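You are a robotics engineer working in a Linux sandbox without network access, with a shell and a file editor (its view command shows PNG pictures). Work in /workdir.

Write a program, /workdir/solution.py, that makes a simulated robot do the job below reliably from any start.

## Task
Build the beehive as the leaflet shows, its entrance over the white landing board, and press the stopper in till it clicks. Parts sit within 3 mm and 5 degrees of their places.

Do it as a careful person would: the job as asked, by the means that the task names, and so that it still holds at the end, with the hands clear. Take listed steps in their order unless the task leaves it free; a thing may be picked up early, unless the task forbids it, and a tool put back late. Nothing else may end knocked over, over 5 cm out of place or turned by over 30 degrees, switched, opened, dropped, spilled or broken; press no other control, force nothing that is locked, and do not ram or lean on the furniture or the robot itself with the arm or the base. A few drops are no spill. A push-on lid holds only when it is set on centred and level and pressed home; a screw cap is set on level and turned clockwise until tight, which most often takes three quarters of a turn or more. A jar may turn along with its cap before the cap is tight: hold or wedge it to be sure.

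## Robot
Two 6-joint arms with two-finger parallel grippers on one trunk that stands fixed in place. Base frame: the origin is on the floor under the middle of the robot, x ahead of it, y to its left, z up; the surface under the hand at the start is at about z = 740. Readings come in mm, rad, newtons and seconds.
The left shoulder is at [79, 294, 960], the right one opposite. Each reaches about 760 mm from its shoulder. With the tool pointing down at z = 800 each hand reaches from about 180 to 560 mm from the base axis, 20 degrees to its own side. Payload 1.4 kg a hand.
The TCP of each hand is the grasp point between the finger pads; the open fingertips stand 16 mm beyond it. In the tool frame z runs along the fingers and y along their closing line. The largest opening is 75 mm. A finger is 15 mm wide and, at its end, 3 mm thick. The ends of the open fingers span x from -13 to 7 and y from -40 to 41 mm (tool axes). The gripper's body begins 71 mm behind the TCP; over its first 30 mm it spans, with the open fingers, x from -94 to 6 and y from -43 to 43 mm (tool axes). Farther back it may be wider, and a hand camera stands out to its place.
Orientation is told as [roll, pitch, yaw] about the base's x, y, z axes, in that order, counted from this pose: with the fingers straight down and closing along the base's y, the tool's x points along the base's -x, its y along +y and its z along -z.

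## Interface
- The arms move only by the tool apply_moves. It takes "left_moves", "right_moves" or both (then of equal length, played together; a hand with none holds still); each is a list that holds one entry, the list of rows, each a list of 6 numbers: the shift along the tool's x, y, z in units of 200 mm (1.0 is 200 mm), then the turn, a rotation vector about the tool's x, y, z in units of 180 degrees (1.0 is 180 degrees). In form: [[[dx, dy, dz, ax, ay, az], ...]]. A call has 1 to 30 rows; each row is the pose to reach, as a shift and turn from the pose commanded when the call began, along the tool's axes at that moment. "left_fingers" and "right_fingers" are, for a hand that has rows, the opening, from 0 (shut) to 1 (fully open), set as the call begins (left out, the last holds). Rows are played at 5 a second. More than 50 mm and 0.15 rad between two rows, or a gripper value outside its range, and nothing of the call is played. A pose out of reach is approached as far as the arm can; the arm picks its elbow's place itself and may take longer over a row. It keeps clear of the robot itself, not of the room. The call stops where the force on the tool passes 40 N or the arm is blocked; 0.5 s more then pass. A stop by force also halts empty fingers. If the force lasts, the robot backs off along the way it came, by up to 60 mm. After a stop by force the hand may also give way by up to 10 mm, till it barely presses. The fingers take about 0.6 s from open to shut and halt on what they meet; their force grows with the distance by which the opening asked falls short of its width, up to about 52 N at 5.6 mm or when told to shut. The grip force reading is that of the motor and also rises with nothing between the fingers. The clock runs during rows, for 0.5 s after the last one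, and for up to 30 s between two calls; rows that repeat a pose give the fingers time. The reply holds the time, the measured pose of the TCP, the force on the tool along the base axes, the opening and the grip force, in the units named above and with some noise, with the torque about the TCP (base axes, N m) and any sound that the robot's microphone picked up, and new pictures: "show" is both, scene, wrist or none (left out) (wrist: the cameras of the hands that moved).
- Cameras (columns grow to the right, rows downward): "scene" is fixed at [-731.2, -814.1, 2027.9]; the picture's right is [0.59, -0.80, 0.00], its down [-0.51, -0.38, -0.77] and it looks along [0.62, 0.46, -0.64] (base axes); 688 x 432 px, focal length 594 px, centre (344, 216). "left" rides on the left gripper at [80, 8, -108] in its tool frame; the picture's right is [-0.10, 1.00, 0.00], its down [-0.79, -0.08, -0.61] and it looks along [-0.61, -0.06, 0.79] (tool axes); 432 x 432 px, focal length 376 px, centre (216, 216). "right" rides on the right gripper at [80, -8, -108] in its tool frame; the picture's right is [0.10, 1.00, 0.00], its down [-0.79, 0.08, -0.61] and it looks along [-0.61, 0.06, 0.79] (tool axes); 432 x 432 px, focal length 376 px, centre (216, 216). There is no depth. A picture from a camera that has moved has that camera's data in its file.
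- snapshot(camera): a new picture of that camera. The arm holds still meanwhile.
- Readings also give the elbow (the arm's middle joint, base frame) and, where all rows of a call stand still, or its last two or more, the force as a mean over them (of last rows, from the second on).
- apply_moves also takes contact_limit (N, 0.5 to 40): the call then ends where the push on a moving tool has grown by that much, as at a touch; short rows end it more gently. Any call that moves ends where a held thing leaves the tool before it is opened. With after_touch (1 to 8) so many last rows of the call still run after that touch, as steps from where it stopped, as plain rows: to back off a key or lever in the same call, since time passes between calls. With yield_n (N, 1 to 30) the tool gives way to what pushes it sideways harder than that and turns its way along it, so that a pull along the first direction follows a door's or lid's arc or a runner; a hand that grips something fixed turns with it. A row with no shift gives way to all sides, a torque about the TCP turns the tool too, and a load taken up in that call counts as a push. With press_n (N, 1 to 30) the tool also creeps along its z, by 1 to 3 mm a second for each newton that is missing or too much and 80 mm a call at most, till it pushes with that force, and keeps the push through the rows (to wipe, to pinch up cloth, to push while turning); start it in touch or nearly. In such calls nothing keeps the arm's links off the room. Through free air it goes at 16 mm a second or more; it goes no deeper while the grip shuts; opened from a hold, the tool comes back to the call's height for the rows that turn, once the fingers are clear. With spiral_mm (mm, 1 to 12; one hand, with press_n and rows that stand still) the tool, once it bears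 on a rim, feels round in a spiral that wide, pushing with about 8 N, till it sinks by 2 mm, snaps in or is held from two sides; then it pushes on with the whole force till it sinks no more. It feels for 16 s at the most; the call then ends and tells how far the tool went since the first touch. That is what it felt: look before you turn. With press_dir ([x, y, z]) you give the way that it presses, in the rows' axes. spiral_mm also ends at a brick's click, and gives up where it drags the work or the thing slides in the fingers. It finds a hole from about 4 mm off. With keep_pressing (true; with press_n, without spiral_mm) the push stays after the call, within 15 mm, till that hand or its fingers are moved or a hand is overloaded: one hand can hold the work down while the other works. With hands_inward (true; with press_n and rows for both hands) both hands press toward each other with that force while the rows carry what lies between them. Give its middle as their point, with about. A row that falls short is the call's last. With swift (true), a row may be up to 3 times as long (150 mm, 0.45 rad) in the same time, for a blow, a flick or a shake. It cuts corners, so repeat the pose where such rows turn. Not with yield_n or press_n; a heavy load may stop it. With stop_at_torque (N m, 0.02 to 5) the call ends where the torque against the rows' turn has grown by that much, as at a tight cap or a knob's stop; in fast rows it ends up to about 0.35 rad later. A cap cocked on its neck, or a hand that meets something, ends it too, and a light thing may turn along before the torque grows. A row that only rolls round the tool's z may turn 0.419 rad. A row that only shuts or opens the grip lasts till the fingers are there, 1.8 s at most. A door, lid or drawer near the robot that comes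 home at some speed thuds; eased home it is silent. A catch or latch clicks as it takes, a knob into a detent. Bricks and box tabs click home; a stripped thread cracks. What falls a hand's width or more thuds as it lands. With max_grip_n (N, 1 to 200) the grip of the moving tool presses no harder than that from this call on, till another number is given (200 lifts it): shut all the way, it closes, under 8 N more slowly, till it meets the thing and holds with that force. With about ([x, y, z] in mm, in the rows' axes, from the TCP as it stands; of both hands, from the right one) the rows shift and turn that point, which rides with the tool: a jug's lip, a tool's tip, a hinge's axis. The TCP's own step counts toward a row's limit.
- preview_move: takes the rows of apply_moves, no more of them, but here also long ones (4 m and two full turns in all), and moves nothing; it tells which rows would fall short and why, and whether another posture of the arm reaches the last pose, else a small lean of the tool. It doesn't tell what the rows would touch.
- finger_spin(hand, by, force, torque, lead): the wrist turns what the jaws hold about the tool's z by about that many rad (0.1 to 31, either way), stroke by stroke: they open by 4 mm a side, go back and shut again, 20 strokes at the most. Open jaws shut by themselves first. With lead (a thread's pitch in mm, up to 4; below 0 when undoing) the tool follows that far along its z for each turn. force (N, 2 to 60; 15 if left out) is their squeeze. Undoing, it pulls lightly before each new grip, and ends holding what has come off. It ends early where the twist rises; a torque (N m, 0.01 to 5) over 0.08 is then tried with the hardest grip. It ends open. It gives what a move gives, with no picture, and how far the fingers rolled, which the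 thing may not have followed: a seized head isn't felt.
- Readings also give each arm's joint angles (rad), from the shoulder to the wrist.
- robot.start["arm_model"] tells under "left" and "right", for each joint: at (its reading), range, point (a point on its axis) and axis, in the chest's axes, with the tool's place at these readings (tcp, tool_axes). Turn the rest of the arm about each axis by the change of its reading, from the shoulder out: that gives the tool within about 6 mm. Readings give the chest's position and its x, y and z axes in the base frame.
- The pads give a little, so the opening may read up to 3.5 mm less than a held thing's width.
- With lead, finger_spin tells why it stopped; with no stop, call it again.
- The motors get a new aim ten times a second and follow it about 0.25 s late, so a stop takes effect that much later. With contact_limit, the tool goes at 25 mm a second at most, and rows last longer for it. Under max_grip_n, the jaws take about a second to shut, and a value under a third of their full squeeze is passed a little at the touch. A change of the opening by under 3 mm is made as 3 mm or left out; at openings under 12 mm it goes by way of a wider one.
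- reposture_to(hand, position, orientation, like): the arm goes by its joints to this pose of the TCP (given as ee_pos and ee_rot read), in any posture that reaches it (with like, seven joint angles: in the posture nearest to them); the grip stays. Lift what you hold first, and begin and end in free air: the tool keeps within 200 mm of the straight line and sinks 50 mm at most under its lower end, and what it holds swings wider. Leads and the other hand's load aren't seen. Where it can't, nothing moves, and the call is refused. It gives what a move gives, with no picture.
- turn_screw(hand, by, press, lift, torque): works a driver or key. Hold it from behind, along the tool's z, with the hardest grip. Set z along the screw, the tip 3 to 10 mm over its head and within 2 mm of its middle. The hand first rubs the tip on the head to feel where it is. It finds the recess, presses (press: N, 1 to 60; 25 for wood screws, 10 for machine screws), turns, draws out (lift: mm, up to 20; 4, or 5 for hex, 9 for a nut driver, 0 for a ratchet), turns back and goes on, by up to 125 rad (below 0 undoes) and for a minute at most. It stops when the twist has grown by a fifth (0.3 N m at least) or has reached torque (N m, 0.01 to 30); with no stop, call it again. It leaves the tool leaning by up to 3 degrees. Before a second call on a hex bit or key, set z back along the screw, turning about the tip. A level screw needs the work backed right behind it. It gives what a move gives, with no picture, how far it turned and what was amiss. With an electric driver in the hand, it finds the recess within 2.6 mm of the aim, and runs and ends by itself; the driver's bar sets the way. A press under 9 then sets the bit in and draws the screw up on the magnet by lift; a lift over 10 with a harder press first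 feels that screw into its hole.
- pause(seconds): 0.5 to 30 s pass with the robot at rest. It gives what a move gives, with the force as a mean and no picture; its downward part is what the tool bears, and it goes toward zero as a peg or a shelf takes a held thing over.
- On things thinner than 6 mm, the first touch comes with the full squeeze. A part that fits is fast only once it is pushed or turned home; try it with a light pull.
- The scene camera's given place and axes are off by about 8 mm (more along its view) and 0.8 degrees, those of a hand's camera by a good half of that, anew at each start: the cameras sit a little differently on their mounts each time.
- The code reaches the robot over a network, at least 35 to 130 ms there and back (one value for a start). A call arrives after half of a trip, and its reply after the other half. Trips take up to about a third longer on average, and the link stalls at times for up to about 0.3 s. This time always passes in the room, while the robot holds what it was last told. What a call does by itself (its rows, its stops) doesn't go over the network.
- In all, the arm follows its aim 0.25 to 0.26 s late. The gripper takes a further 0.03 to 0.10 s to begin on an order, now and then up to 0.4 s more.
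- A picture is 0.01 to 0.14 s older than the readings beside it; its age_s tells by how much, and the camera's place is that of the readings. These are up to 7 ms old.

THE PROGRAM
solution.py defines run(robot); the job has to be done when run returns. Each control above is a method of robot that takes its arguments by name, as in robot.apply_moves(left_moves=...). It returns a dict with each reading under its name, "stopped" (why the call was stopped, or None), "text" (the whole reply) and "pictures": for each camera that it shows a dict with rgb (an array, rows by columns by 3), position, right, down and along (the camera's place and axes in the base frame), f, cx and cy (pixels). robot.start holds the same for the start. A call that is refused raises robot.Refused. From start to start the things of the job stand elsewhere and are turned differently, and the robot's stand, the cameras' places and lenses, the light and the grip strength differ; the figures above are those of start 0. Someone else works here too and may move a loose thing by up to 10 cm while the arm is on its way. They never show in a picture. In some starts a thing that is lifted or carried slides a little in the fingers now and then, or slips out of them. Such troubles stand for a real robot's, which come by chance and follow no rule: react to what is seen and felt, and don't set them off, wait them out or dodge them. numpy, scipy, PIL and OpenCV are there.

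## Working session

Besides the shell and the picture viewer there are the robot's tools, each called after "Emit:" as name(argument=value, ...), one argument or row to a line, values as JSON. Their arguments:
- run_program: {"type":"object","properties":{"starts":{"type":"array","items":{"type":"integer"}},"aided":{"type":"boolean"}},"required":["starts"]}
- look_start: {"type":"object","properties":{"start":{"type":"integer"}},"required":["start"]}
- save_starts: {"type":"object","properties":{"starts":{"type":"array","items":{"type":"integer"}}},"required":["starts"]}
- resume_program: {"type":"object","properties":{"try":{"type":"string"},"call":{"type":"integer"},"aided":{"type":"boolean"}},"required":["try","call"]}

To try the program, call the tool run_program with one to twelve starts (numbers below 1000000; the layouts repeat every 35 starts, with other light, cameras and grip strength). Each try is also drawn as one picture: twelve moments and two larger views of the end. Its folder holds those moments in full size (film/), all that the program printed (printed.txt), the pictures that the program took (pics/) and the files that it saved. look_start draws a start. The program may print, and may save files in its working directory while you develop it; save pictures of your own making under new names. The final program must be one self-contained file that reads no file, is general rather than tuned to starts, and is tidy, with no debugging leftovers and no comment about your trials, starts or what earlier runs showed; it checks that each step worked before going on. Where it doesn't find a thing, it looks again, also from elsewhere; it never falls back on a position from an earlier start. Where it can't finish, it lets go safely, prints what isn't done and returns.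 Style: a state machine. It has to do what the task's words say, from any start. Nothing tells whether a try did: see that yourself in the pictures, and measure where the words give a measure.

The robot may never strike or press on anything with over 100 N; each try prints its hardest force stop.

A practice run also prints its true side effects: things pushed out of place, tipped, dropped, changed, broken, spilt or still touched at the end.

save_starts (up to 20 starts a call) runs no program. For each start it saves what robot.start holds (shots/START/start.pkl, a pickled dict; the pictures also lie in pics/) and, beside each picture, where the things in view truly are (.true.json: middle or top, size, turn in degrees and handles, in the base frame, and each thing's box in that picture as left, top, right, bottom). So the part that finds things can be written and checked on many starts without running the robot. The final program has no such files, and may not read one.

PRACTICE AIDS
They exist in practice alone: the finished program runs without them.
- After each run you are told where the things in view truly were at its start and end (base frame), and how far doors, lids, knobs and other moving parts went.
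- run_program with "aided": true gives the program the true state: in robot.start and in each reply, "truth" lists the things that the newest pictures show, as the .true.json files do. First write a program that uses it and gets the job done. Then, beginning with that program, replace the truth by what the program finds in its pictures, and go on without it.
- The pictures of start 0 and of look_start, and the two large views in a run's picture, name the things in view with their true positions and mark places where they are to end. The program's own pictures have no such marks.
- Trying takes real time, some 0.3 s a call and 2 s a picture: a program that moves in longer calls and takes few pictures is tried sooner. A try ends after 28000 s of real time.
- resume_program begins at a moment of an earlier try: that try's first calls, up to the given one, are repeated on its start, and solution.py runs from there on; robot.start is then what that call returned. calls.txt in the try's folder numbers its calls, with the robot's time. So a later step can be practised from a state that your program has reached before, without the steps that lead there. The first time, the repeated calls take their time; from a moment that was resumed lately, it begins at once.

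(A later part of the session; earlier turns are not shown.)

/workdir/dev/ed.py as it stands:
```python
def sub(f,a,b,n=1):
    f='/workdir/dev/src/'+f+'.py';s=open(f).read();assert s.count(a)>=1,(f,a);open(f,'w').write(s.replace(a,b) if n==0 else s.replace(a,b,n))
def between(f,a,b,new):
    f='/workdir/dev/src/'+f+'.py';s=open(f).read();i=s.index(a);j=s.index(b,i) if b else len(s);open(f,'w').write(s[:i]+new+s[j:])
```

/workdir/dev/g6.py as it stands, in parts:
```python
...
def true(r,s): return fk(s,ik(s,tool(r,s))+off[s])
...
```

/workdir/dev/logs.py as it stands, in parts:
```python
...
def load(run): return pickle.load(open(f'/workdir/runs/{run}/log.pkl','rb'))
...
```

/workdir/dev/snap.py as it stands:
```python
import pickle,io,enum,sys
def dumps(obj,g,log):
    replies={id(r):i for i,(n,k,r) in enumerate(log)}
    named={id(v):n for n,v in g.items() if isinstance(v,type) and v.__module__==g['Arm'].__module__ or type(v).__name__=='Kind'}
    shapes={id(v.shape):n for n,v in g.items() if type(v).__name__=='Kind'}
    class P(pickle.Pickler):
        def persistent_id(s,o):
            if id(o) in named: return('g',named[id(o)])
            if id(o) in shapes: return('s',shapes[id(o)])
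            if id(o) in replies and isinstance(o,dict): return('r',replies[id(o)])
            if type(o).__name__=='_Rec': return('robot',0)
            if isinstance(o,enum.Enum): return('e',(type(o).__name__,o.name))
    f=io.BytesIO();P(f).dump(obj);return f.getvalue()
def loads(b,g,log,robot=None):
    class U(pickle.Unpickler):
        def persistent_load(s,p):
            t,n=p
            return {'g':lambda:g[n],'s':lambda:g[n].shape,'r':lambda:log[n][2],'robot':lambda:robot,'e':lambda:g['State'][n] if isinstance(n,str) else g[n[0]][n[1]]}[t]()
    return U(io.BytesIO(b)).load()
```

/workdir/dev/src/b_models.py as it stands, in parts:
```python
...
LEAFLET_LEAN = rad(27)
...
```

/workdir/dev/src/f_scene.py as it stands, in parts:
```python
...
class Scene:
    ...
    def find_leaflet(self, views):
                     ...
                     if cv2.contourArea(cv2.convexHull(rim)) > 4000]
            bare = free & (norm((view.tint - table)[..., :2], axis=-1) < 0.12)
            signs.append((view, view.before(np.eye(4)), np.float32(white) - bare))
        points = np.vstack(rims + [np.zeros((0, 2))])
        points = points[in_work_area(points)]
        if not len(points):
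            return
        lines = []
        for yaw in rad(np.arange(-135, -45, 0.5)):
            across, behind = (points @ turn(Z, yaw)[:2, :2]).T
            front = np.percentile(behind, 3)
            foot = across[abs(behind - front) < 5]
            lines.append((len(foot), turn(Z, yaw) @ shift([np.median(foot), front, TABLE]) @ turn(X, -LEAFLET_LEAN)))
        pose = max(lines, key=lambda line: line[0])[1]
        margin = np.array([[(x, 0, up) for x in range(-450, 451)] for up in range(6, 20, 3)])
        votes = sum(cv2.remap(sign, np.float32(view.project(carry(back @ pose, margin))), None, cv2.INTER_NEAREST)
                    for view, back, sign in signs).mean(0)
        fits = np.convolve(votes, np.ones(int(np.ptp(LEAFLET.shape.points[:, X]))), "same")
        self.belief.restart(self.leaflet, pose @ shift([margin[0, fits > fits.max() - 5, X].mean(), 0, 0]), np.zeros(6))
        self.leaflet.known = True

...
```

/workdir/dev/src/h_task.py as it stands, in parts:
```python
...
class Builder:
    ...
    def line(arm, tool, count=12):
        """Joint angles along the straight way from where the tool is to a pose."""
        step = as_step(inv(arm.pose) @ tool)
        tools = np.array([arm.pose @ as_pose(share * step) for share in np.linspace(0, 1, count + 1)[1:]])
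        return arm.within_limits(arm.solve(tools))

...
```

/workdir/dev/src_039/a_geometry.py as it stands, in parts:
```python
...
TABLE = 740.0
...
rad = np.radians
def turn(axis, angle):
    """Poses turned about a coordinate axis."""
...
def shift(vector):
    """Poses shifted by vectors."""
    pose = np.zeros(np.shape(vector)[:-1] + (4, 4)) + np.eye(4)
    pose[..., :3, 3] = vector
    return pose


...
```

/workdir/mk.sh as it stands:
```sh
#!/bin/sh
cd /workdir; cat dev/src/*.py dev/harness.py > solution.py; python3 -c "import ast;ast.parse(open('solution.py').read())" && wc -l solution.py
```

View /workdir/pics/m.png

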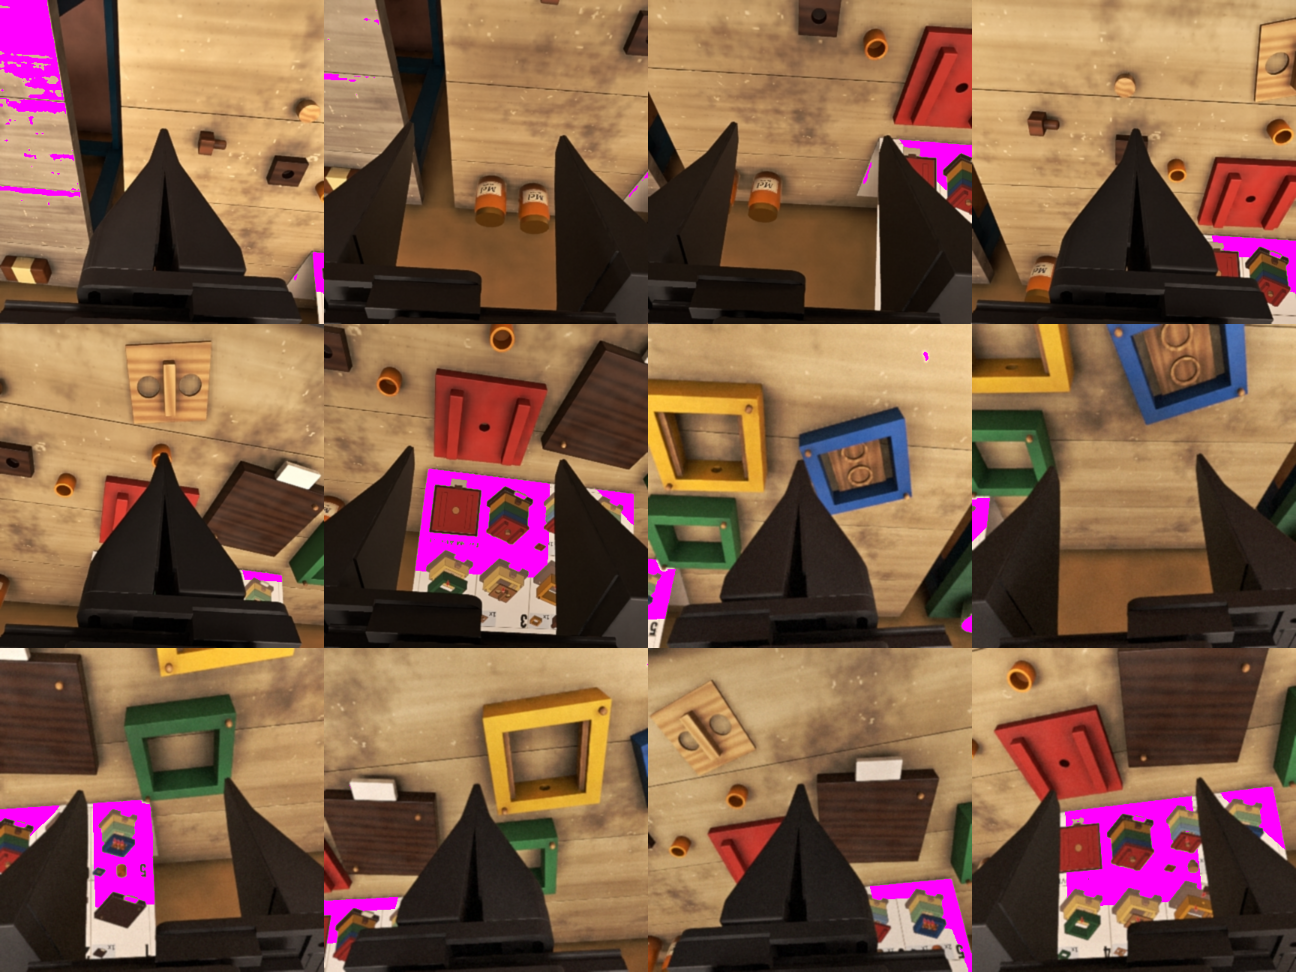

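```bash
cd /workdir/dev; grep -n "def in_work_area" -A6 src/*.py; grep -n "LEAFLET" src/*.py; python3 - <<'E'
import glob,json
for s in range(35):
    for f in glob.glob(f'/workdir/shots/{s}/pics/*.true.json'):
        j=json.load(open(f));j=j if isinstance(j,list) else j['things']
        t=[t for t in j if t['name']=='leaflet']
        if t: print(s,[round(v) for v in t[0]['centre'][:2]],round(t[0]['yaw']),end=' | '); break
E
```

```text
src/a_geometry.py:85:def in_work_area(points):
src/a_geometry.py-86-    return np.all((points[..., :2] > WORK_AREA[0]) & (points[..., :2] < WORK_AREA[1]), axis=-1)
src/a_geometry.py-87-
src/a_geometry.py-88-
src/a_geometry.py-89-def cuboid(low, high):
src/a_geometry.py-90-    return np.array(list(itertools.product(*zip(low, high))), float)
src/a_geometry.py-91-
src/b_models.py:198:LEAFLET = Kind("leaflet", "white", Shape().box((-210, 0, 0), (210, 20, 297)))
src/b_models.py:199:LEAFLET_LEAN = rad(27)
src/f_scene.py:100:            FLOOR, NEST, BROOD, HONEY, ROOF, LEAFLET, JAR, JAR, HOLDER, DIVIDER, SPOUT, CUP, CUP, STOPPER)]
src/f_scene.py:406:            white = np.uint8(view.paint(LEAFLET.colour, table) * free > 0.5)
src/f_scene.py:422:            lines.append((len(foot), turn(Z, yaw) @ shift([np.median(foot), front, TABLE]) @ turn(X, -LEAFLET_LEAN)))
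src/f_scene.py:427:        fits = np.convolve(votes, np.ones(int(np.ptp(LEAFLET.shape.points[:, X]))), "same")
0 [669, 108] -93 | 4 [683, 148] -96 | 7 [682, 139] -85 | 11 [684, 162] -90 | 12 [724, 132] -89 | 14 [709, 100] -91 | 15 [711, 210] -86 | 16 [698, 108] -88 | 17 [677, 92] -84 | 18 [683, 114] -87 | 19 [670, 81] -95 | 22 [719, 143] -94 | 23 [726, 56] -94 | 25 [718, 97] -88 | 28 [725, 96] -95 | 29 [730, 22] -93 | 
```

```bash
cd /workdir/dev; python3 - <<'E'
from ed import *
between('f_scene','''        for yaw in rad(np.arange(-135, -45, 0.5)):''','''        pose = max(lines''','''        for yaw in rad(np.arange(-135, -45, 0.5)):
            across, behind = (points @ turn(Z, yaw)[:2, :2]).T
            for front in np.sort(behind)[len(behind) * np.arange(3, 60, 6) // 100]:
                foot = across[abs(behind - front) < 5]
                ahead = (behind < front - 5) & (abs(across - np.median(foot)) < 250)
                lines.append((len(foot) - ahead.sum(), turn(Z, yaw) @ shift([np.median(foot), front, TABLE])))
''')
sub('f_scene','pose = max(lines, key=lambda line: line[0])[1]','pose = max(lines, key=lambda line: line[0])[1] @ turn(X, -LEAFLET_LEAN)')
E
sed -n 413,432p src/f_scene.py
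(timeout 560 python3 t_leaf2.py 041 040 039 037 > /tmp/l1.txt 2>&1 &) ; timeout 560 python3 t_leaf2.py 035 036 032 > /tmp/l2.txt 2>&1; sleep 20; cat /tmp/l1.txt; echo; cat /tmp/l2.txt
```

```text
        points = np.vstack(rims + [np.zeros((0, 2))])
        points = points[in_work_area(points)]
        if not len(points):
            return
        lines = []
        for yaw in rad(np.arange(-135, -45, 0.5)):
            across, behind = (points @ turn(Z, yaw)[:2, :2]).T
            for front in np.sort(behind)[len(behind) * np.arange(3, 60, 6) // 100]:
                foot = across[abs(behind - front) < 5]
                ahead = (behind < front - 5) & (abs(across - np.median(foot)) < 250)
                lines.append((len(foot) - ahead.sum(), turn(Z, yaw) @ shift([np.median(foot), front, TABLE])))
        pose = max(lines, key=lambda line: line[0])[1] @ turn(X, -LEAFLET_LEAN)
        margin = np.array([[(x, 0, up) for x in range(-450, 451)] for up in range(6, 20, 3)])
        votes = sum(cv2.remap(sign, np.float32(view.project(carry(back @ pose, margin))), None, cv2.INTER_NEAREST)
                    for view, back, sign in signs).mean(0)
        fits = np.convolve(votes, np.ones(int(np.ptp(LEAFLET.shape.points[:, X]))), "same")
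        self.belief.restart(self.leaflet, pose @ shift([margin[0, fits > fits.max() - 5, X].mean(), 0, 0]), np.zeros(6))
        self.leaflet.known = True

    def digest_survey(self, views):
041/9:5,-1,0  041/7:-2,-3,-0  041/60:3,-0,0  041/4:0,-2,-0  041/33:0,-0,0  041/24:-1,7,1  041/17:3,-3,0  041/16:4,-2,0  040/31:-2,3,-0  040/28:-6,-2,1  040/2:2,-0,1  040/13:-1,1,1  039/19:-2,-0,1  039/11:-1,-2,0  037/66:-3,3,-0  037/65:-2,1,-0  037/64:1,0,1  037/63:-5,1,0  037/62:0,-1,0  037/59:0,1,-0  037/58:-3,1,1  
036/57:-4,1,1  036/55:-4,-1,1  036/53:-4,-0,1  036/52:4,1,0  036/50:6,1,-0  036/49:0,-1,-1  036/48:2,-2,-0  036/44:4,-3,0  035/47:2,0,-1  035/46:-0,-4,0  035/45:2,-0,0  032/8:3,1,-0  032/7:-2,-3,-0  032/61:2,0,1  032/56:4,1,1  032/26:3,-1,1  032/19:-1,-3,1  032/16:3,-2,0  032/10:3,-1,0  
```

```bash
cd /workdir; cp -r dev/src dev/src_042; ./mk.sh; cat dev/harness.py | head -120
```

```text
2380 solution.py


# ---------------------------------------------------------------- DEV HARNESS
import pickle as _pk, time as _tm, traceback as _tb, sys as _sys, os as _os, glob as _gl
_sys.path.insert(0, '/workdir/dev')
import snap as _snap
np.set_printoptions(precision=1, suppress=True, linewidth=200)
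D6 = np.array([1, 1, 1, 57.3, 57.3, 57.3])
KN = [k.name for k, _, _ in ASSEMBLY] + ["hive floor"]
class _Rec:
    def __init__(s, robot):
        s.r = robot; s.start = robot.start; s.Refused = robot.Refused; s.log = [('start', {}, robot.start)]; s.truth = {}; s._note(robot.start); s.snaps = {}; s.b = None
    def _note(s, r):
        got = {}
        for t in r.get('truth') or []: got.setdefault(t['name'], []).append(t)
        b = getattr(s, 'b', None) if 'b' in s.__dict__ else None
        for n, ts in got.items():
            s.__dict__.setdefault('ever', {}).setdefault(n, [])
            for t in ts:
                if b is not None and s.ever[n] and n in KN and min([norm(np.subtract(t['centre'], u)) for u in s.ever[n]] + [999]) > 4 and not any(a.load and a.load.kind.name == n for a in b.scene.arms) and not any(u.kind.name == n for u in b.scene.hive()[1:]) and not (b.leg and b.leg.base and b.part.kind.name == n and norm(b.leg.goal()[:2, 3] - t['centre'][:2]) < 8):
                    print('   ELSEWHERE call', len(s.log) - 1, n, t['centre'], t['yaw'], t['tilt'], 'was', s.ever[n][-1:])
                if not s.ever[n] or min(norm(np.subtract(t['centre'], u)) for u in s.ever[n]) > 1: s.ever[n].append(t['centre'])
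        s.truth.update(got); s.fresh = got; s.clock = r.get('clock')
    def __getattr__(s, n):
        def f(**k):
            try: r = getattr(s.r, n)(**k)
            except s.Refused as e:
                s.log.append((n, k, str(e))); print('   REFUSED', e); raise
            s.log.append((n, k, r)); s._note(r)
            t = [l for l in r['text'].split('\n') if ('of reach' in l or not l.startswith(('left', 'right', 'chest', 'clock'))) and l.strip()]
            t = [l.replace('hand out of reach, approached as far as the arm can', 'OOR').replace('the commanded pose is now the measured one', '')[:130] for l in t if not l.startswith('stops so far')]
            if t: print('   NOTE call', len(s.log) - 1, *t)
            return r
        return f
View.__getstate__ = lambda s: {k: (np.packbits(v) if k == 'blocked' else v) for k, v in s.__dict__.items() if k not in ('rgb', 'tint', 'grain')}
View.__setstate__ = lambda s, d: s.__dict__.update(d, blocked=np.unpackbits(d['blocked']).reshape(432, 432) > 0)
_observe = Scene.observe
def _obs(self, arm, *a, **k):
    if REC.b is not None: REC.snaps['look', len(REC.log) - 1] = _snap.dumps((REC.b, arm, a), globals(), REC.log)
    return _observe(self, arm, *a, **k)
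Scene.observe = _obs
def _resume(robot):
    if not robot.start['clock']: return None
    for d in open('/workdir/dev/resume.txt').read().split():
        d = '/workdir/runs/' + d; log = _pk.load(open(d + '/log.pkl', 'rb')); snaps = _pk.load(open(d + '/snaps.pkl', 'rb'))
        c = [(abs(log[i][2]['clock'] - robot.start['clock']) + sum(norm(np.subtract(log[i][2][s + '_ee_pos'], robot.start[s + '_ee_pos'])) for s in ('left', 'right')), i) for k, i in snaps if k == 'state']
        e, i = min(c)
        if e < 12:
            print('resumed', d, i, round(e, 1)); REC.log[:] = log[:i + 1]
            for n, k, r in REC.log: isinstance(r, dict) and REC._note(r)
            return _snap.loads(snaps['state', i], globals(), REC.log, REC)
    raise Exception('no snapshot')
def run(robot):
    global REC
    REC = _Rec(robot); out = _sys.stdout; _sys.stdout = open('out.txt', 'w', buffering=1); t = _tm.time()
    try:
        got = _resume(robot)
        if got: got[0].run(got[1])
        else: Builder(REC).run()
    except Exception: _tb.print_exc(file=_sys.stdout)
    print('real', round(_tm.time() - t), 'cpu', round(_tm.process_time()), 'sim', REC.clock, 'calls', len(REC.log), 'pics', sum(len(r.get('pictures') or {}) for n, k, r in REC.log if isinstance(r, dict)))
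    _sys.stdout = out; _pk.dump(REC.log, open('log.pkl', 'wb')); _pk.dump(REC.snaps, open('snaps.pkl', 'wb'))
    print(''.join(open('out.txt').readlines()[-2:])[-200:])

DEBUG = 1
def TRACE(b, state):
    REC.b = b; i = len(REC.log) - 1
    if ('state', i) not in REC.snaps: REC.snaps['state', i] = _snap.dumps((b, state), globals(), REC.log)
    print('%s #%d t=%.0f %s' % (state.name, i, REC.clock, b.part.kind.name if b.part and state.name == 'APPROACH' else ''))
    if len(REC.log) > 900: raise Exception('too long')
def TRUTH(b):
    try:
        ts = REC.fresh.get(b.part.kind.name); base = REC.truth[b.leg.base.kind.name][0]
        t = min(ts, key=lambda t: norm(np.subtract(t['centre'], b.part.pose[:3, 3])))
        def P(t): return shift(np.r_[t['centre'][:2], t['centre'][2] - t['size'][2] / 2]) @ turn(Z, rad(t['yaw'])) @ shift([0, {'hive floor': 15, 'entrance spout': 1}.get(t['name'], 0), 0])
        Pb = P(base); Pb = min((Pb @ turn(Z, k * np.pi) for k in (0, 1)), key=lambda p: norm(p[:3, :3] - b.leg.base.pose[:3, :3]))
        return '| true %s yaw %d tilt %s' % ((inv(b.leg.place) @ inv(Pb) @ P(t))[:3, 3].round(1), (t['yaw'] - base['yaw'] + 90) % 180 - 90, t.get('tilt'))
    except Exception as e: return ''
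_TRACE = TRACE
def TRACE(b, state):
    _TRACE(b, state)
    stop = open('/workdir/dev/stop.txt').read().split()
    if stop and state.name == stop[0] and len(REC.log) > int(stop[1]): raise SystemExit_()
class SystemExit_(Exception): pass

_carry = Builder.carry
def _carry2(self):
    want = open('/workdir/dev/inject.txt').read().split(); done = self.__dict__.setdefault('injected', set()); key = self.part.kind.name.split()[-1]
    if self.part.kind in (NEST, BROOD, HONEY): key = self.part.kind.colour
    rng = np.random.default_rng(int(abs(REC.start['left_ee_pos'][0] * 10 + REC.start['right_ee_pos'][1] * 1000)) + len(done))
    if key in want and key not in done:
        done.add(key); arm = self.leg.arm
        path = self.planner.path(arm, arm.solve(lift(30) @ self.tool_for(self.depth() + 8)), arm.opening)[0]
        self.retire(self.scene.other(arm))
        n = int(np.clip(rng.uniform(0, 11), 1, len(path) - 5))
        arm.follow(path[:n], 0.7); z = self.part.pose[:3, 3]
        arm.follow(path[n:n + 3], 0.7, opening=self.leg.width + 8); arm.set_fingers(0)
        print('INJECT drop', key, z)
        return State.LOST
    if 'move' + key in want and 'move' + key not in done and self.leg.base is not WORLD:
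        done.add('move' + key); a = rng.uniform(0, 6.28); d = rng.uniform(40, 95) * np.array([np.cos(a), np.sin(a), 0])
        f = self.scene.floor; f.local = shift(d) @ f.local @ turn(Z, rng.uniform(-0.1, 0.1))
        print('INJECT move', key, d)
    return _carry(self)
Builder.carry = _carry2

_check = Builder.check
def _check2(self):
    want = open('/workdir/dev/inject.txt').read().split(); done = self.__dict__.setdefault('injected', set())
    for key, state in (('square', State.SQUARE), ('press', State.PRESS)):
        if key in want and key not in done and self.part.kind is SPOUT:
            done.add(key); print('INJECT', key, self.misplacement(self.leg.goal()) * D6, TRUTH(self)); return state
    nxt = _check(self)
    if 'short' in want and self.part.kind is SPOUT and self.part.seated: raise SystemExit_()
    return nxt
Builder.check = _check2
_insert = Builder.insert
def _insert2(self):
    want = open('/workdir/dev/inject.txt').read().split(); done = self.__dict__.setdefault('injected', set())
    if 'half' in want and 'half' not in done and self.part.kind is SPOUT and self.leg.base is not WORLD:
```

Emit:
run_program(
  starts=[16,51,24,65,68,44,86,59],
  aided=true,
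)

```text
start 16: the program ran to its end; ended at 606 s after 251 calls; force stops 0; side effects: none; picture: runs/042_start16/film.png
truly, at the start (base frame, mm): hive floor middle [340.0, 120.0, 759.0], turned -90.0 degrees; yellow nest box middle [242.0, 315.0, 770.0], turned -73.0 degrees; entrance spout middle [293.0, -2.0, 753.0], turned -168.0 degrees; brood divider middle [243.0, -217.0, 752.0], turned -23.0 degrees; green brood box middle [487.0, 345.0, 770.0], turned 15.0 degrees; blue honey box middle [390.0, 578.0, 763.0], turned -24.0 degrees; feeder cup middle [203.0, -88.0, 753.0], turned 12.0 degrees; feeder cup middle [487.0, -237.0, 753.0], turned -138.0 degrees; red hive roof middle [491.0, -73.0, 758.0], turned -94.0 degrees; vent stopper middle [662.0, -171.0, 753.0], turned -3.0 degrees; stopper holder middle [370.0, -295.0, 748.0], turned -90.0 degrees; leaflet middle [698.0, 108.0, 873.0], turned -88.0 degrees
truly, at the end (base frame, mm): hive floor middle [340.0, 120.0, 759.0], turned -90.0 degrees; yellow nest box middle [355.0, 120.0, 798.0], turned -90.0 degrees; entrance spout middle [284.0, 120.0, 791.0], turned -90.0 degrees; green brood box middle [355.0, 120.0, 848.0], turned -90.0 degrees; red hive roof middle [354.0, 120.0, 922.0], turned -90.0 degrees; vent stopper middle [354.0, 120.0, 924.0], turned 34.0 degrees; stopper holder middle [370.0, -295.0, 748.0], turned -90.0 degrees
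FINISH #249 t=602 
real 1726 cpu 63 sim 605.8 calls 252 pics 123

start 51: the program ran to its end; ended at 557 s after 236 calls; force stops 0; side effects: none; picture: runs/042_start51/film.png
truly, at the start (base frame, mm): hive floor middle [340.0, 120.0, 759.0], turned -90.0 degrees; yellow nest box middle [242.0, 315.0, 770.0], turned -73.0 degrees; entrance spout middle [293.0, -2.0, 753.0], turned -168.0 degrees; brood divider middle [243.0, -217.0, 752.0], turned -23.0 degrees; green brood box middle [487.0, 345.0, 770.0], turned 15.0 degrees; blue honey box middle [390.0, 578.0, 763.0], turned -24.0 degrees; feeder cup middle [203.0, -88.0, 753.0], turned 12.0 degrees; feeder cup middle [487.0, -237.0, 753.0], turned -138.0 degrees; red hive roof middle [491.0, -73.0, 758.0], turned -94.0 degrees; vent stopper middle [662.0, -171.0, 753.0], turned -3.0 degrees; stopper holder middle [370.0, -295.0, 748.0], turned -90.0 degrees; leaflet middle [698.0, 108.0, 873.0], turned -88.0 degrees
truly, at the end (base frame, mm): hive floor middle [340.0, 120.0, 759.0], turned -90.0 degrees; yellow nest box middle [355.0, 120.0, 798.0], turned -90.0 degrees; entrance spout middle [283.0, 120.0, 791.0], turned -90.0 degrees; green brood box middle [355.0, 120.0, 848.0], turned -90.0 degrees; blue honey box middle [355.0, 120.0, 891.0], turned -90.0 degrees; red hive roof middle [354.0, 121.0, 922.0], turned -90.0 degrees; vent stopper middle [354.0, 121.0, 924.0], turned 32.0 degrees; stopper holder middle [370.0, -295.0, 748.0], turned -90.0 degrees
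FINISH #234 t=553 
real 1560 cpu 58 sim 557.0 calls 237 pics 117

start 24: the program ran to its end; ended at 183 s after 73 calls; force stops 0; side effects: none; picture: runs/042_start24/film.png
truly, at the start (base frame, mm): hive floor middle [501.0, 82.0, 759.0], turned -180.0 degrees; yellow nest box middle [440.0, 270.0, 770.0], turned -90.0 degrees; entrance spout middle [302.0, -170.0, 753.0], turned 69.0 degrees; brood divider middle [465.0, -216.0, 752.0], turned 174.0 degrees; green brood box middle [616.0, 277.0, 770.0], turned 89.0 degrees; blue honey box middle [447.0, 456.0, 763.0], turned -113.0 degrees; feeder cup middle [495.0, -106.0, 753.0], turned -172.0 degrees; feeder cup middle [656.0, 62.0, 753.0], turned -73.0 degrees; red hive roof middle [623.0, -138.0, 758.0], turned -81.0 degrees; vent stopper middle [367.0, -319.0, 753.0], turned -32.0 degrees; stopper holder middle [520.0, -345.0, 748.0], turned -90.0 degrees
truly, at the end (base frame, mm): hive floor middle [501.0, 82.0, 759.0], turned -180.0 degrees; yellow nest box middle [501.0, 67.0, 798.0], turned -180.0 degrees; entrance spout middle [125.0, -151.0, 59.0], turned -59.0 degrees; brood divider middle [465.0, -216.0, 752.0], turned 174.0 degrees; green brood box middle [616.0, 277.0, 770.0], turned 89.0 degrees; blue honey box middle [447.0, 456.0, 763.0], turned -113.0 degrees; feeder cup middle [495.0, -106.0, 753.0], turned -172.0 degrees; feeder cup middle [331.0, -1.0, 753.0], turned -92.0 degrees; red hive roof middle [623.0, -138.0, 758.0], turned -81.0 degrees; vent stopper middle [367.0, -319.0, 753.0], turned -32.0 degrees; stopper holder middle [520.0, -345.0, 748.0], turned -90.0 degrees
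TypeError: can't multiply sequence by non-int of type 'numpy.bool'
real 353 cpu 35 sim 182.6 calls 74 pics 40

start 65: the program ran to its end; ended at 154 s after 60 calls; force stops 0; side effects: none; picture: runs/042_start65/film.png
truly, at the start (base frame, mm): hive floor middle [442.0, 160.0, 759.0], turned -99.0 degrees; yellow nest box middle [331.0, 413.0, 770.0], turned 92.0 degrees; entrance spout middle [376.0, -370.0, 753.0], turned -2.0 degrees; brood divider middle [270.0, -45.0, 752.0], turned -76.0 degrees; green brood box middle [528.0, 363.0, 770.0], turned -89.0 degrees; blue honey box middle [365.0, 622.0, 763.0], turned 22.0 degrees; feeder cup middle [451.0, -171.0, 753.0], turned 123.0 degrees; feeder cup middle [369.0, -35.0, 753.0], turned -97.0 degrees; red hive roof middle [505.0, -35.0, 758.0], turned -90.0 degrees; vent stopper middle [309.0, -257.0, 753.0], turned 118.0 degrees; stopper holder middle [420.0, -245.0, 748.0], turned -90.0 degrees
truly, at the end (base frame, mm): hive floor middle [442.0, 160.0, 759.0], turned -99.0 degrees; yellow nest box middle [457.0, 158.0, 798.0], turned -99.0 degrees; entrance spout middle [215.0, -273.0, 753.0], turned 179.0 degrees; brood divider middle [270.0, -45.0, 752.0], turned -76.0 degrees; green brood box middle [528.0, 363.0, 770.0], turned -89.0 degrees; blue honey box middle [365.0, 622.0, 763.0], turned 22.0 degrees; feeder cup middle [451.0, -171.0, 753.0], turned 123.0 degrees; feeder cup middle [369.0, -35.0, 753.0], turned -97.0 degrees; red hive roof middle [505.0, -35.0, 758.0], turned -90.0 degrees; vent stopper middle [309.0, -257.0, 753.0], turned 118.0 degrees; stopper holder middle [420.0, -245.0, 748.0], turned -90.0 degrees
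TypeError: can't multiply sequence by non-int of type 'numpy.bool'
real 274 cpu 24 sim 154.3 calls 61 pics 33

start 68: the program ran to its end; ended at 531 s after 214 calls; force stops 0; side effects: none; picture: runs/042_start68/film.png
truly, at the start (base frame, mm): hive floor middle [367.0, 71.0, 759.0], turned -93.0 degrees; yellow nest box middle [244.0, 272.0, 770.0], turned -102.0 degrees; entrance spout middle [333.0, -487.0, 753.0], turned -145.0 degrees; brood divider middle [242.0, -95.0, 752.0], turned 173.0 degrees; green brood box middle [463.0, 265.0, 770.0], turned -85.0 degrees; blue honey box middle [408.0, 500.0, 763.0], turned 13.0 degrees; feeder cup middle [472.0, -285.0, 753.0], turned 67.0 degrees; feeder cup middle [194.0, -185.0, 753.0], turned -87.0 degrees; red hive roof middle [450.0, -147.0, 758.0], turned -12.0 degrees; vent stopper middle [282.0, -266.0, 753.0], turned -51.0 degrees; stopper holder middle [370.0, -345.0, 748.0], turned -90.0 degrees
truly, at the end (base frame, mm): hive floor middle [368.0, 71.0, 759.0], turned -93.0 degrees; yellow nest box middle [383.0, 70.0, 798.0], turned -93.0 degrees; entrance spout middle [311.0, 74.0, 791.0], turned -94.0 degrees; green brood box middle [383.0, 70.0, 848.0], turned -94.0 degrees; blue honey box middle [382.0, 69.0, 891.0], turned -94.0 degrees; red hive roof middle [382.0, 69.0, 922.0], turned -93.0 degrees; vent stopper middle [382.0, 69.0, 924.0], turned -56.0 degrees; stopper holder middle [370.0, -345.0, 748.0], turned -90.0 degrees
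FINISH #212 t=526 
real 1532 cpu 50 sim 530.9 calls 215 pics 104

start 44: the program ran to its end; ended at 519 s after 214 calls; force stops 0; side effects: none; picture: runs/042_start44/film.png
truly, at the start (base frame, mm): hive floor middle [432.0, 128.0, 759.0], turned -87.0 degrees; yellow nest box middle [362.0, 342.0, 770.0], turned 94.0 degrees; entrance spout middle [256.0, -285.0, 753.0], turned 157.0 degrees; brood divider middle [331.0, -32.0, 752.0], turned 92.0 degrees; green brood box middle [579.0, 333.0, 770.0], turned -98.0 degrees; blue honey box middle [462.0, 544.0, 763.0], turned -72.0 degrees; feeder cup middle [560.0, -292.0, 753.0], turned -3.0 degrees; feeder cup middle [490.0, -392.0, 753.0], turned 97.0 degrees; red hive roof middle [548.0, -114.0, 758.0], turned -93.0 degrees; vent stopper middle [410.0, -138.0, 753.0], turned 166.0 degrees; stopper holder middle [470.0, -295.0, 748.0], turned -90.0 degrees
truly, at the end (base frame, mm): hive floor middle [434.0, 129.0, 759.0], turned -87.0 degrees; yellow nest box middle [449.0, 130.0, 798.0], turned -87.0 degrees; entrance spout middle [378.0, 126.0, 791.0], turned -87.0 degrees; green brood box middle [449.0, 130.0, 848.0], turned -87.0 degrees; blue honey box middle [448.0, 130.0, 891.0], turned -87.0 degrees; red hive roof middle [448.0, 130.0, 922.0], turned -87.0 degrees; vent stopper middle [448.0, 130.0, 924.0], turned -174.0 degrees; stopper holder middle [470.0, -295.0, 748.0], turned -90.0 degrees
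FINISH #212 t=515 
real 1442 cpu 53 sim 518.8 calls 215 pics 115

start 86: the program ran to its end; ended at 589 s after 249 calls; force stops 0; side effects: none; picture: runs/042_start86/film.png
truly, at the start (base frame, mm): hive floor middle [340.0, 120.0, 759.0], turned -90.0 degrees; yellow nest box middle [242.0, 315.0, 770.0], turned -73.0 degrees; entrance spout middle [293.0, -2.0, 753.0], turned -168.0 degrees; brood divider middle [243.0, -217.0, 752.0], turned -23.0 degrees; green brood box middle [487.0, 345.0, 770.0], turned 15.0 degrees; blue honey box middle [390.0, 578.0, 763.0], turned -24.0 degrees; feeder cup middle [203.0, -88.0, 753.0], turned 12.0 degrees; feeder cup middle [487.0, -237.0, 753.0], turned -138.0 degrees; red hive roof middle [491.0, -73.0, 758.0], turned -94.0 degrees; vent stopper middle [662.0, -171.0, 753.0], turned -3.0 degrees; stopper holder middle [370.0, -295.0, 748.0], turned -90.0 degrees
truly, at the end (base frame, mm): hive floor middle [340.0, 120.0, 759.0], turned -90.0 degrees; yellow nest box middle [355.0, 120.0, 798.0], turned -90.0 degrees; entrance spout middle [284.0, 120.0, 791.0], turned -90.0 degrees; green brood box middle [355.0, 120.0, 848.0], turned -90.0 degrees; blue honey box middle [354.0, 120.0, 891.0], turned -90.0 degrees; red hive roof middle [354.0, 119.0, 922.0], turned -90.0 degrees; vent stopper middle [354.0, 119.0, 924.0], turned 38.0 degrees; stopper holder middle [370.0, -295.0, 748.0], turned -90.0 degrees
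FINISH #247 t=585 
real 1651 cpu 61 sim 588.9 calls 250 pics 123

start 59: the program ran to its end; ended at 172 s after 65 calls; force stops 0; side effects: yd hive spout on the floor; picture: runs/042_start59/film.png
truly, at the start (base frame, mm): hive floor middle [501.0, 82.0, 759.0], turned -180.0 degrees; yellow nest box middle [440.0, 270.0, 770.0], turned -90.0 degrees; entrance spout middle [302.0, -170.0, 753.0], turned 69.0 degrees; brood divider middle [465.0, -216.0, 752.0], turned 174.0 degrees; green brood box middle [616.0, 277.0, 770.0], turned 89.0 degrees; blue honey box middle [447.0, 456.0, 763.0], turned -113.0 degrees; feeder cup middle [495.0, -106.0, 753.0], turned -172.0 degrees; feeder cup middle [656.0, 62.0, 753.0], turned -73.0 degrees; red hive roof middle [623.0, -138.0, 758.0], turned -81.0 degrees; vent stopper middle [367.0, -319.0, 753.0], turned -32.0 degrees; stopper holder middle [520.0, -345.0, 748.0], turned -90.0 degrees
truly, at the end (base frame, mm): hive floor middle [501.0, 82.0, 759.0], turned -180.0 degrees; yellow nest box middle [501.0, 67.0, 798.0], turned -180.0 degrees; brood divider middle [465.0, -216.0, 752.0], turned 174.0 degrees; green brood box middle [616.0, 277.0, 770.0], turned 89.0 degrees; blue honey box middle [447.0, 456.0, 763.0], turned -113.0 degrees; feeder cup middle [495.0, -106.0, 753.0], turned -172.0 degrees; feeder cup middle [333.0, 0.0, 753.0], turned -102.0 degrees; red hive roof middle [623.0, -138.0, 758.0], turned -81.0 degrees; vent stopper middle [367.0, -319.0, 753.0], turned -32.0 degrees; stopper holder middle [520.0, -345.0, 748.0], turned -90.0 degrees
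TypeError: can't multiply sequence by non-int of type 'numpy.bool'
real 356 cpu 39 sim 172.4 calls 66 pics 38
```

```bash
cd /workdir; tail -n 42 runs/042_start24/out.txt | cut -c1-200; echo ------; tail -n 36 runs/042_start59/out.txt | cut -c1-200 | head -22; echo -----; tail -n 32 runs/042_start65/out.txt | cut -c1-200 | head -18
```

```text
  plan cost 7.5 right tilt 0 hold 1 to [255. -76.]
APPROACH #57 t=142 entrance spout
  seen SEEN [-0.1  0.2 -0.   0.   0.  -0.2]
  seen SEEN [-0.1  0.3 -0.   0.   0.  -0.4]
GRASP #64 t=163 
  off grip SEEN [ 0.3 -0.7  0.7  0.3  0.1 -0.3]
  in hand SEEN 25.4 [-0.6 -0.   0.1  0.2 -0.3  0.3]
CARRY #66 t=166 
ALIGN #67 t=171 
  align  S None [-0.3  1.7  6.7  0.4  0.3 -0.1] +- [1.6 1.7 0.7] 
INSERT #69 t=175 
RELEASE #70 t=178 
   ELSEWHERE call 73 entrance spout [125.0, -151.0, 59.0] -58.0 90 was [[254.0, -76.0, 753.0]]
   NOTE call 73 heard: thud
Traceback (most recent call last):
  File "solution.py", line 2312, in run
    else: Builder(REC).run()
          ~~~~~~~~~~~~~~~~^^
  File "solution.py", line 1780, in run
    state = getattr(self, state.value)()
  File "solution.py", line 2143, in release
    self.withdraw(arm)
    ~~~~~~~~~~~~~^^^^^
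  File "solution.py", line 1842, in withdraw
    return self.look(arm)
           ~~~~~~~~~^^^^^
  File "solution.py", line 1850, in look
    self.view = self.scene.observe(arm, [self.part, self.scene.top()])
                ~~~~~~~~~~~~~~~~~~^^^^^^^^^^^^^^^^^^^^^^^^^^^^^^^^^^^^
  File "solution.py", line 2293, in _obs
    return _observe(self, arm, *a, **k)
  File "solution.py", line 1080, in observe
    self.study(view, things)
    ~~~~~~~~~~^^^^^^^^^^^^^^
  File "solution.py", line 1117, in study
    verdict = Verdict.SEEN if self.discover(view, thing, strictness) else Verdict.GONE
                              ~~~~~~~~~~~~~^^^^^^^^^^^^^^^^^^^^^^^^^
  File "solution.py", line 1236, in discover
    free = self.uncovered(view, thing, self.hive() * (thing.seated or thing.fallen))
                                       ~~~~~~~~~~~~^~~~~~~~~~~~~~~~~~~~~~~~~~~~~~~~
TypeError: can't multiply sequence by non-int of type 'numpy.bool'
real 353 cpu 35 sim 182.6 calls 74 pics 40
------
CARRY #58 t=156 
ALIGN #59 t=161 
  align  S None [ 0.2 -1.2  6.6 -0.   0.1  0.2] +- [2.1 2.2 0.8] 
INSERT #61 t=165 
RELEASE #62 t=168 
   ELSEWHERE call 64 entrance spout [808.0, -740.0, 22.0] 169.0 95 was [[232.0, -153.0, 751.0]]
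   NOTE call 64 heard: thud, thud
   ELSEWHERE call 65 entrance spout [758.0, -731.0, 12.0] -132.0 180 was [[808.0, -740.0, 22.0]]
Traceback (most recent call last):
  File "solution.py", line 2312, in run
    else: Builder(REC).run()
          ~~~~~~~~~~~~~~~~^^
  File "solution.py", line 1780, in run
    state = getattr(self, state.value)()
  File "solution.py", line 2143, in release
    self.withdraw(arm)
    ~~~~~~~~~~~~~^^^^^
  File "solution.py", line 1842, in withdraw
    return self.look(arm)
           ~~~~~~~~~^^^^^
  File "solution.py", line 1850, in look
    self.view = self.scene.observe(arm, [self.part, self.scene.top()])
-----
ALIGN #51 t=132 
  align  S None [-0.5 -1.3  2.1 -2.5  0.3  0.1] +- [2.3 2.3 1.2] 
INSERT #53 t=136 
RELEASE #54 t=139 
CHOOSE #57 t=143 
  plan cost 4.3 left tilt 22 hold 2 to seat
APPROACH #57 t=143 entrance spout
   ELSEWHERE call 60 entrance spout [216.0, -269.0, 753.0] 179.0 0 was [[230.0, -223.0, 753.0]]
Traceback (most recent call last):
  File "solution.py", line 2312, in run
    else: Builder(REC).run()
          ~~~~~~~~~~~~~~~~^^
  File "solution.py", line 1780, in run
    state = getattr(self, state.value)()
  File "solution.py", line 1996, in approach
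    verdict = self.look(arm)
  File "solution.py", line 1850, in look
    self.view = self.scene.observe(arm, [self.part, self.scene.top()])
```

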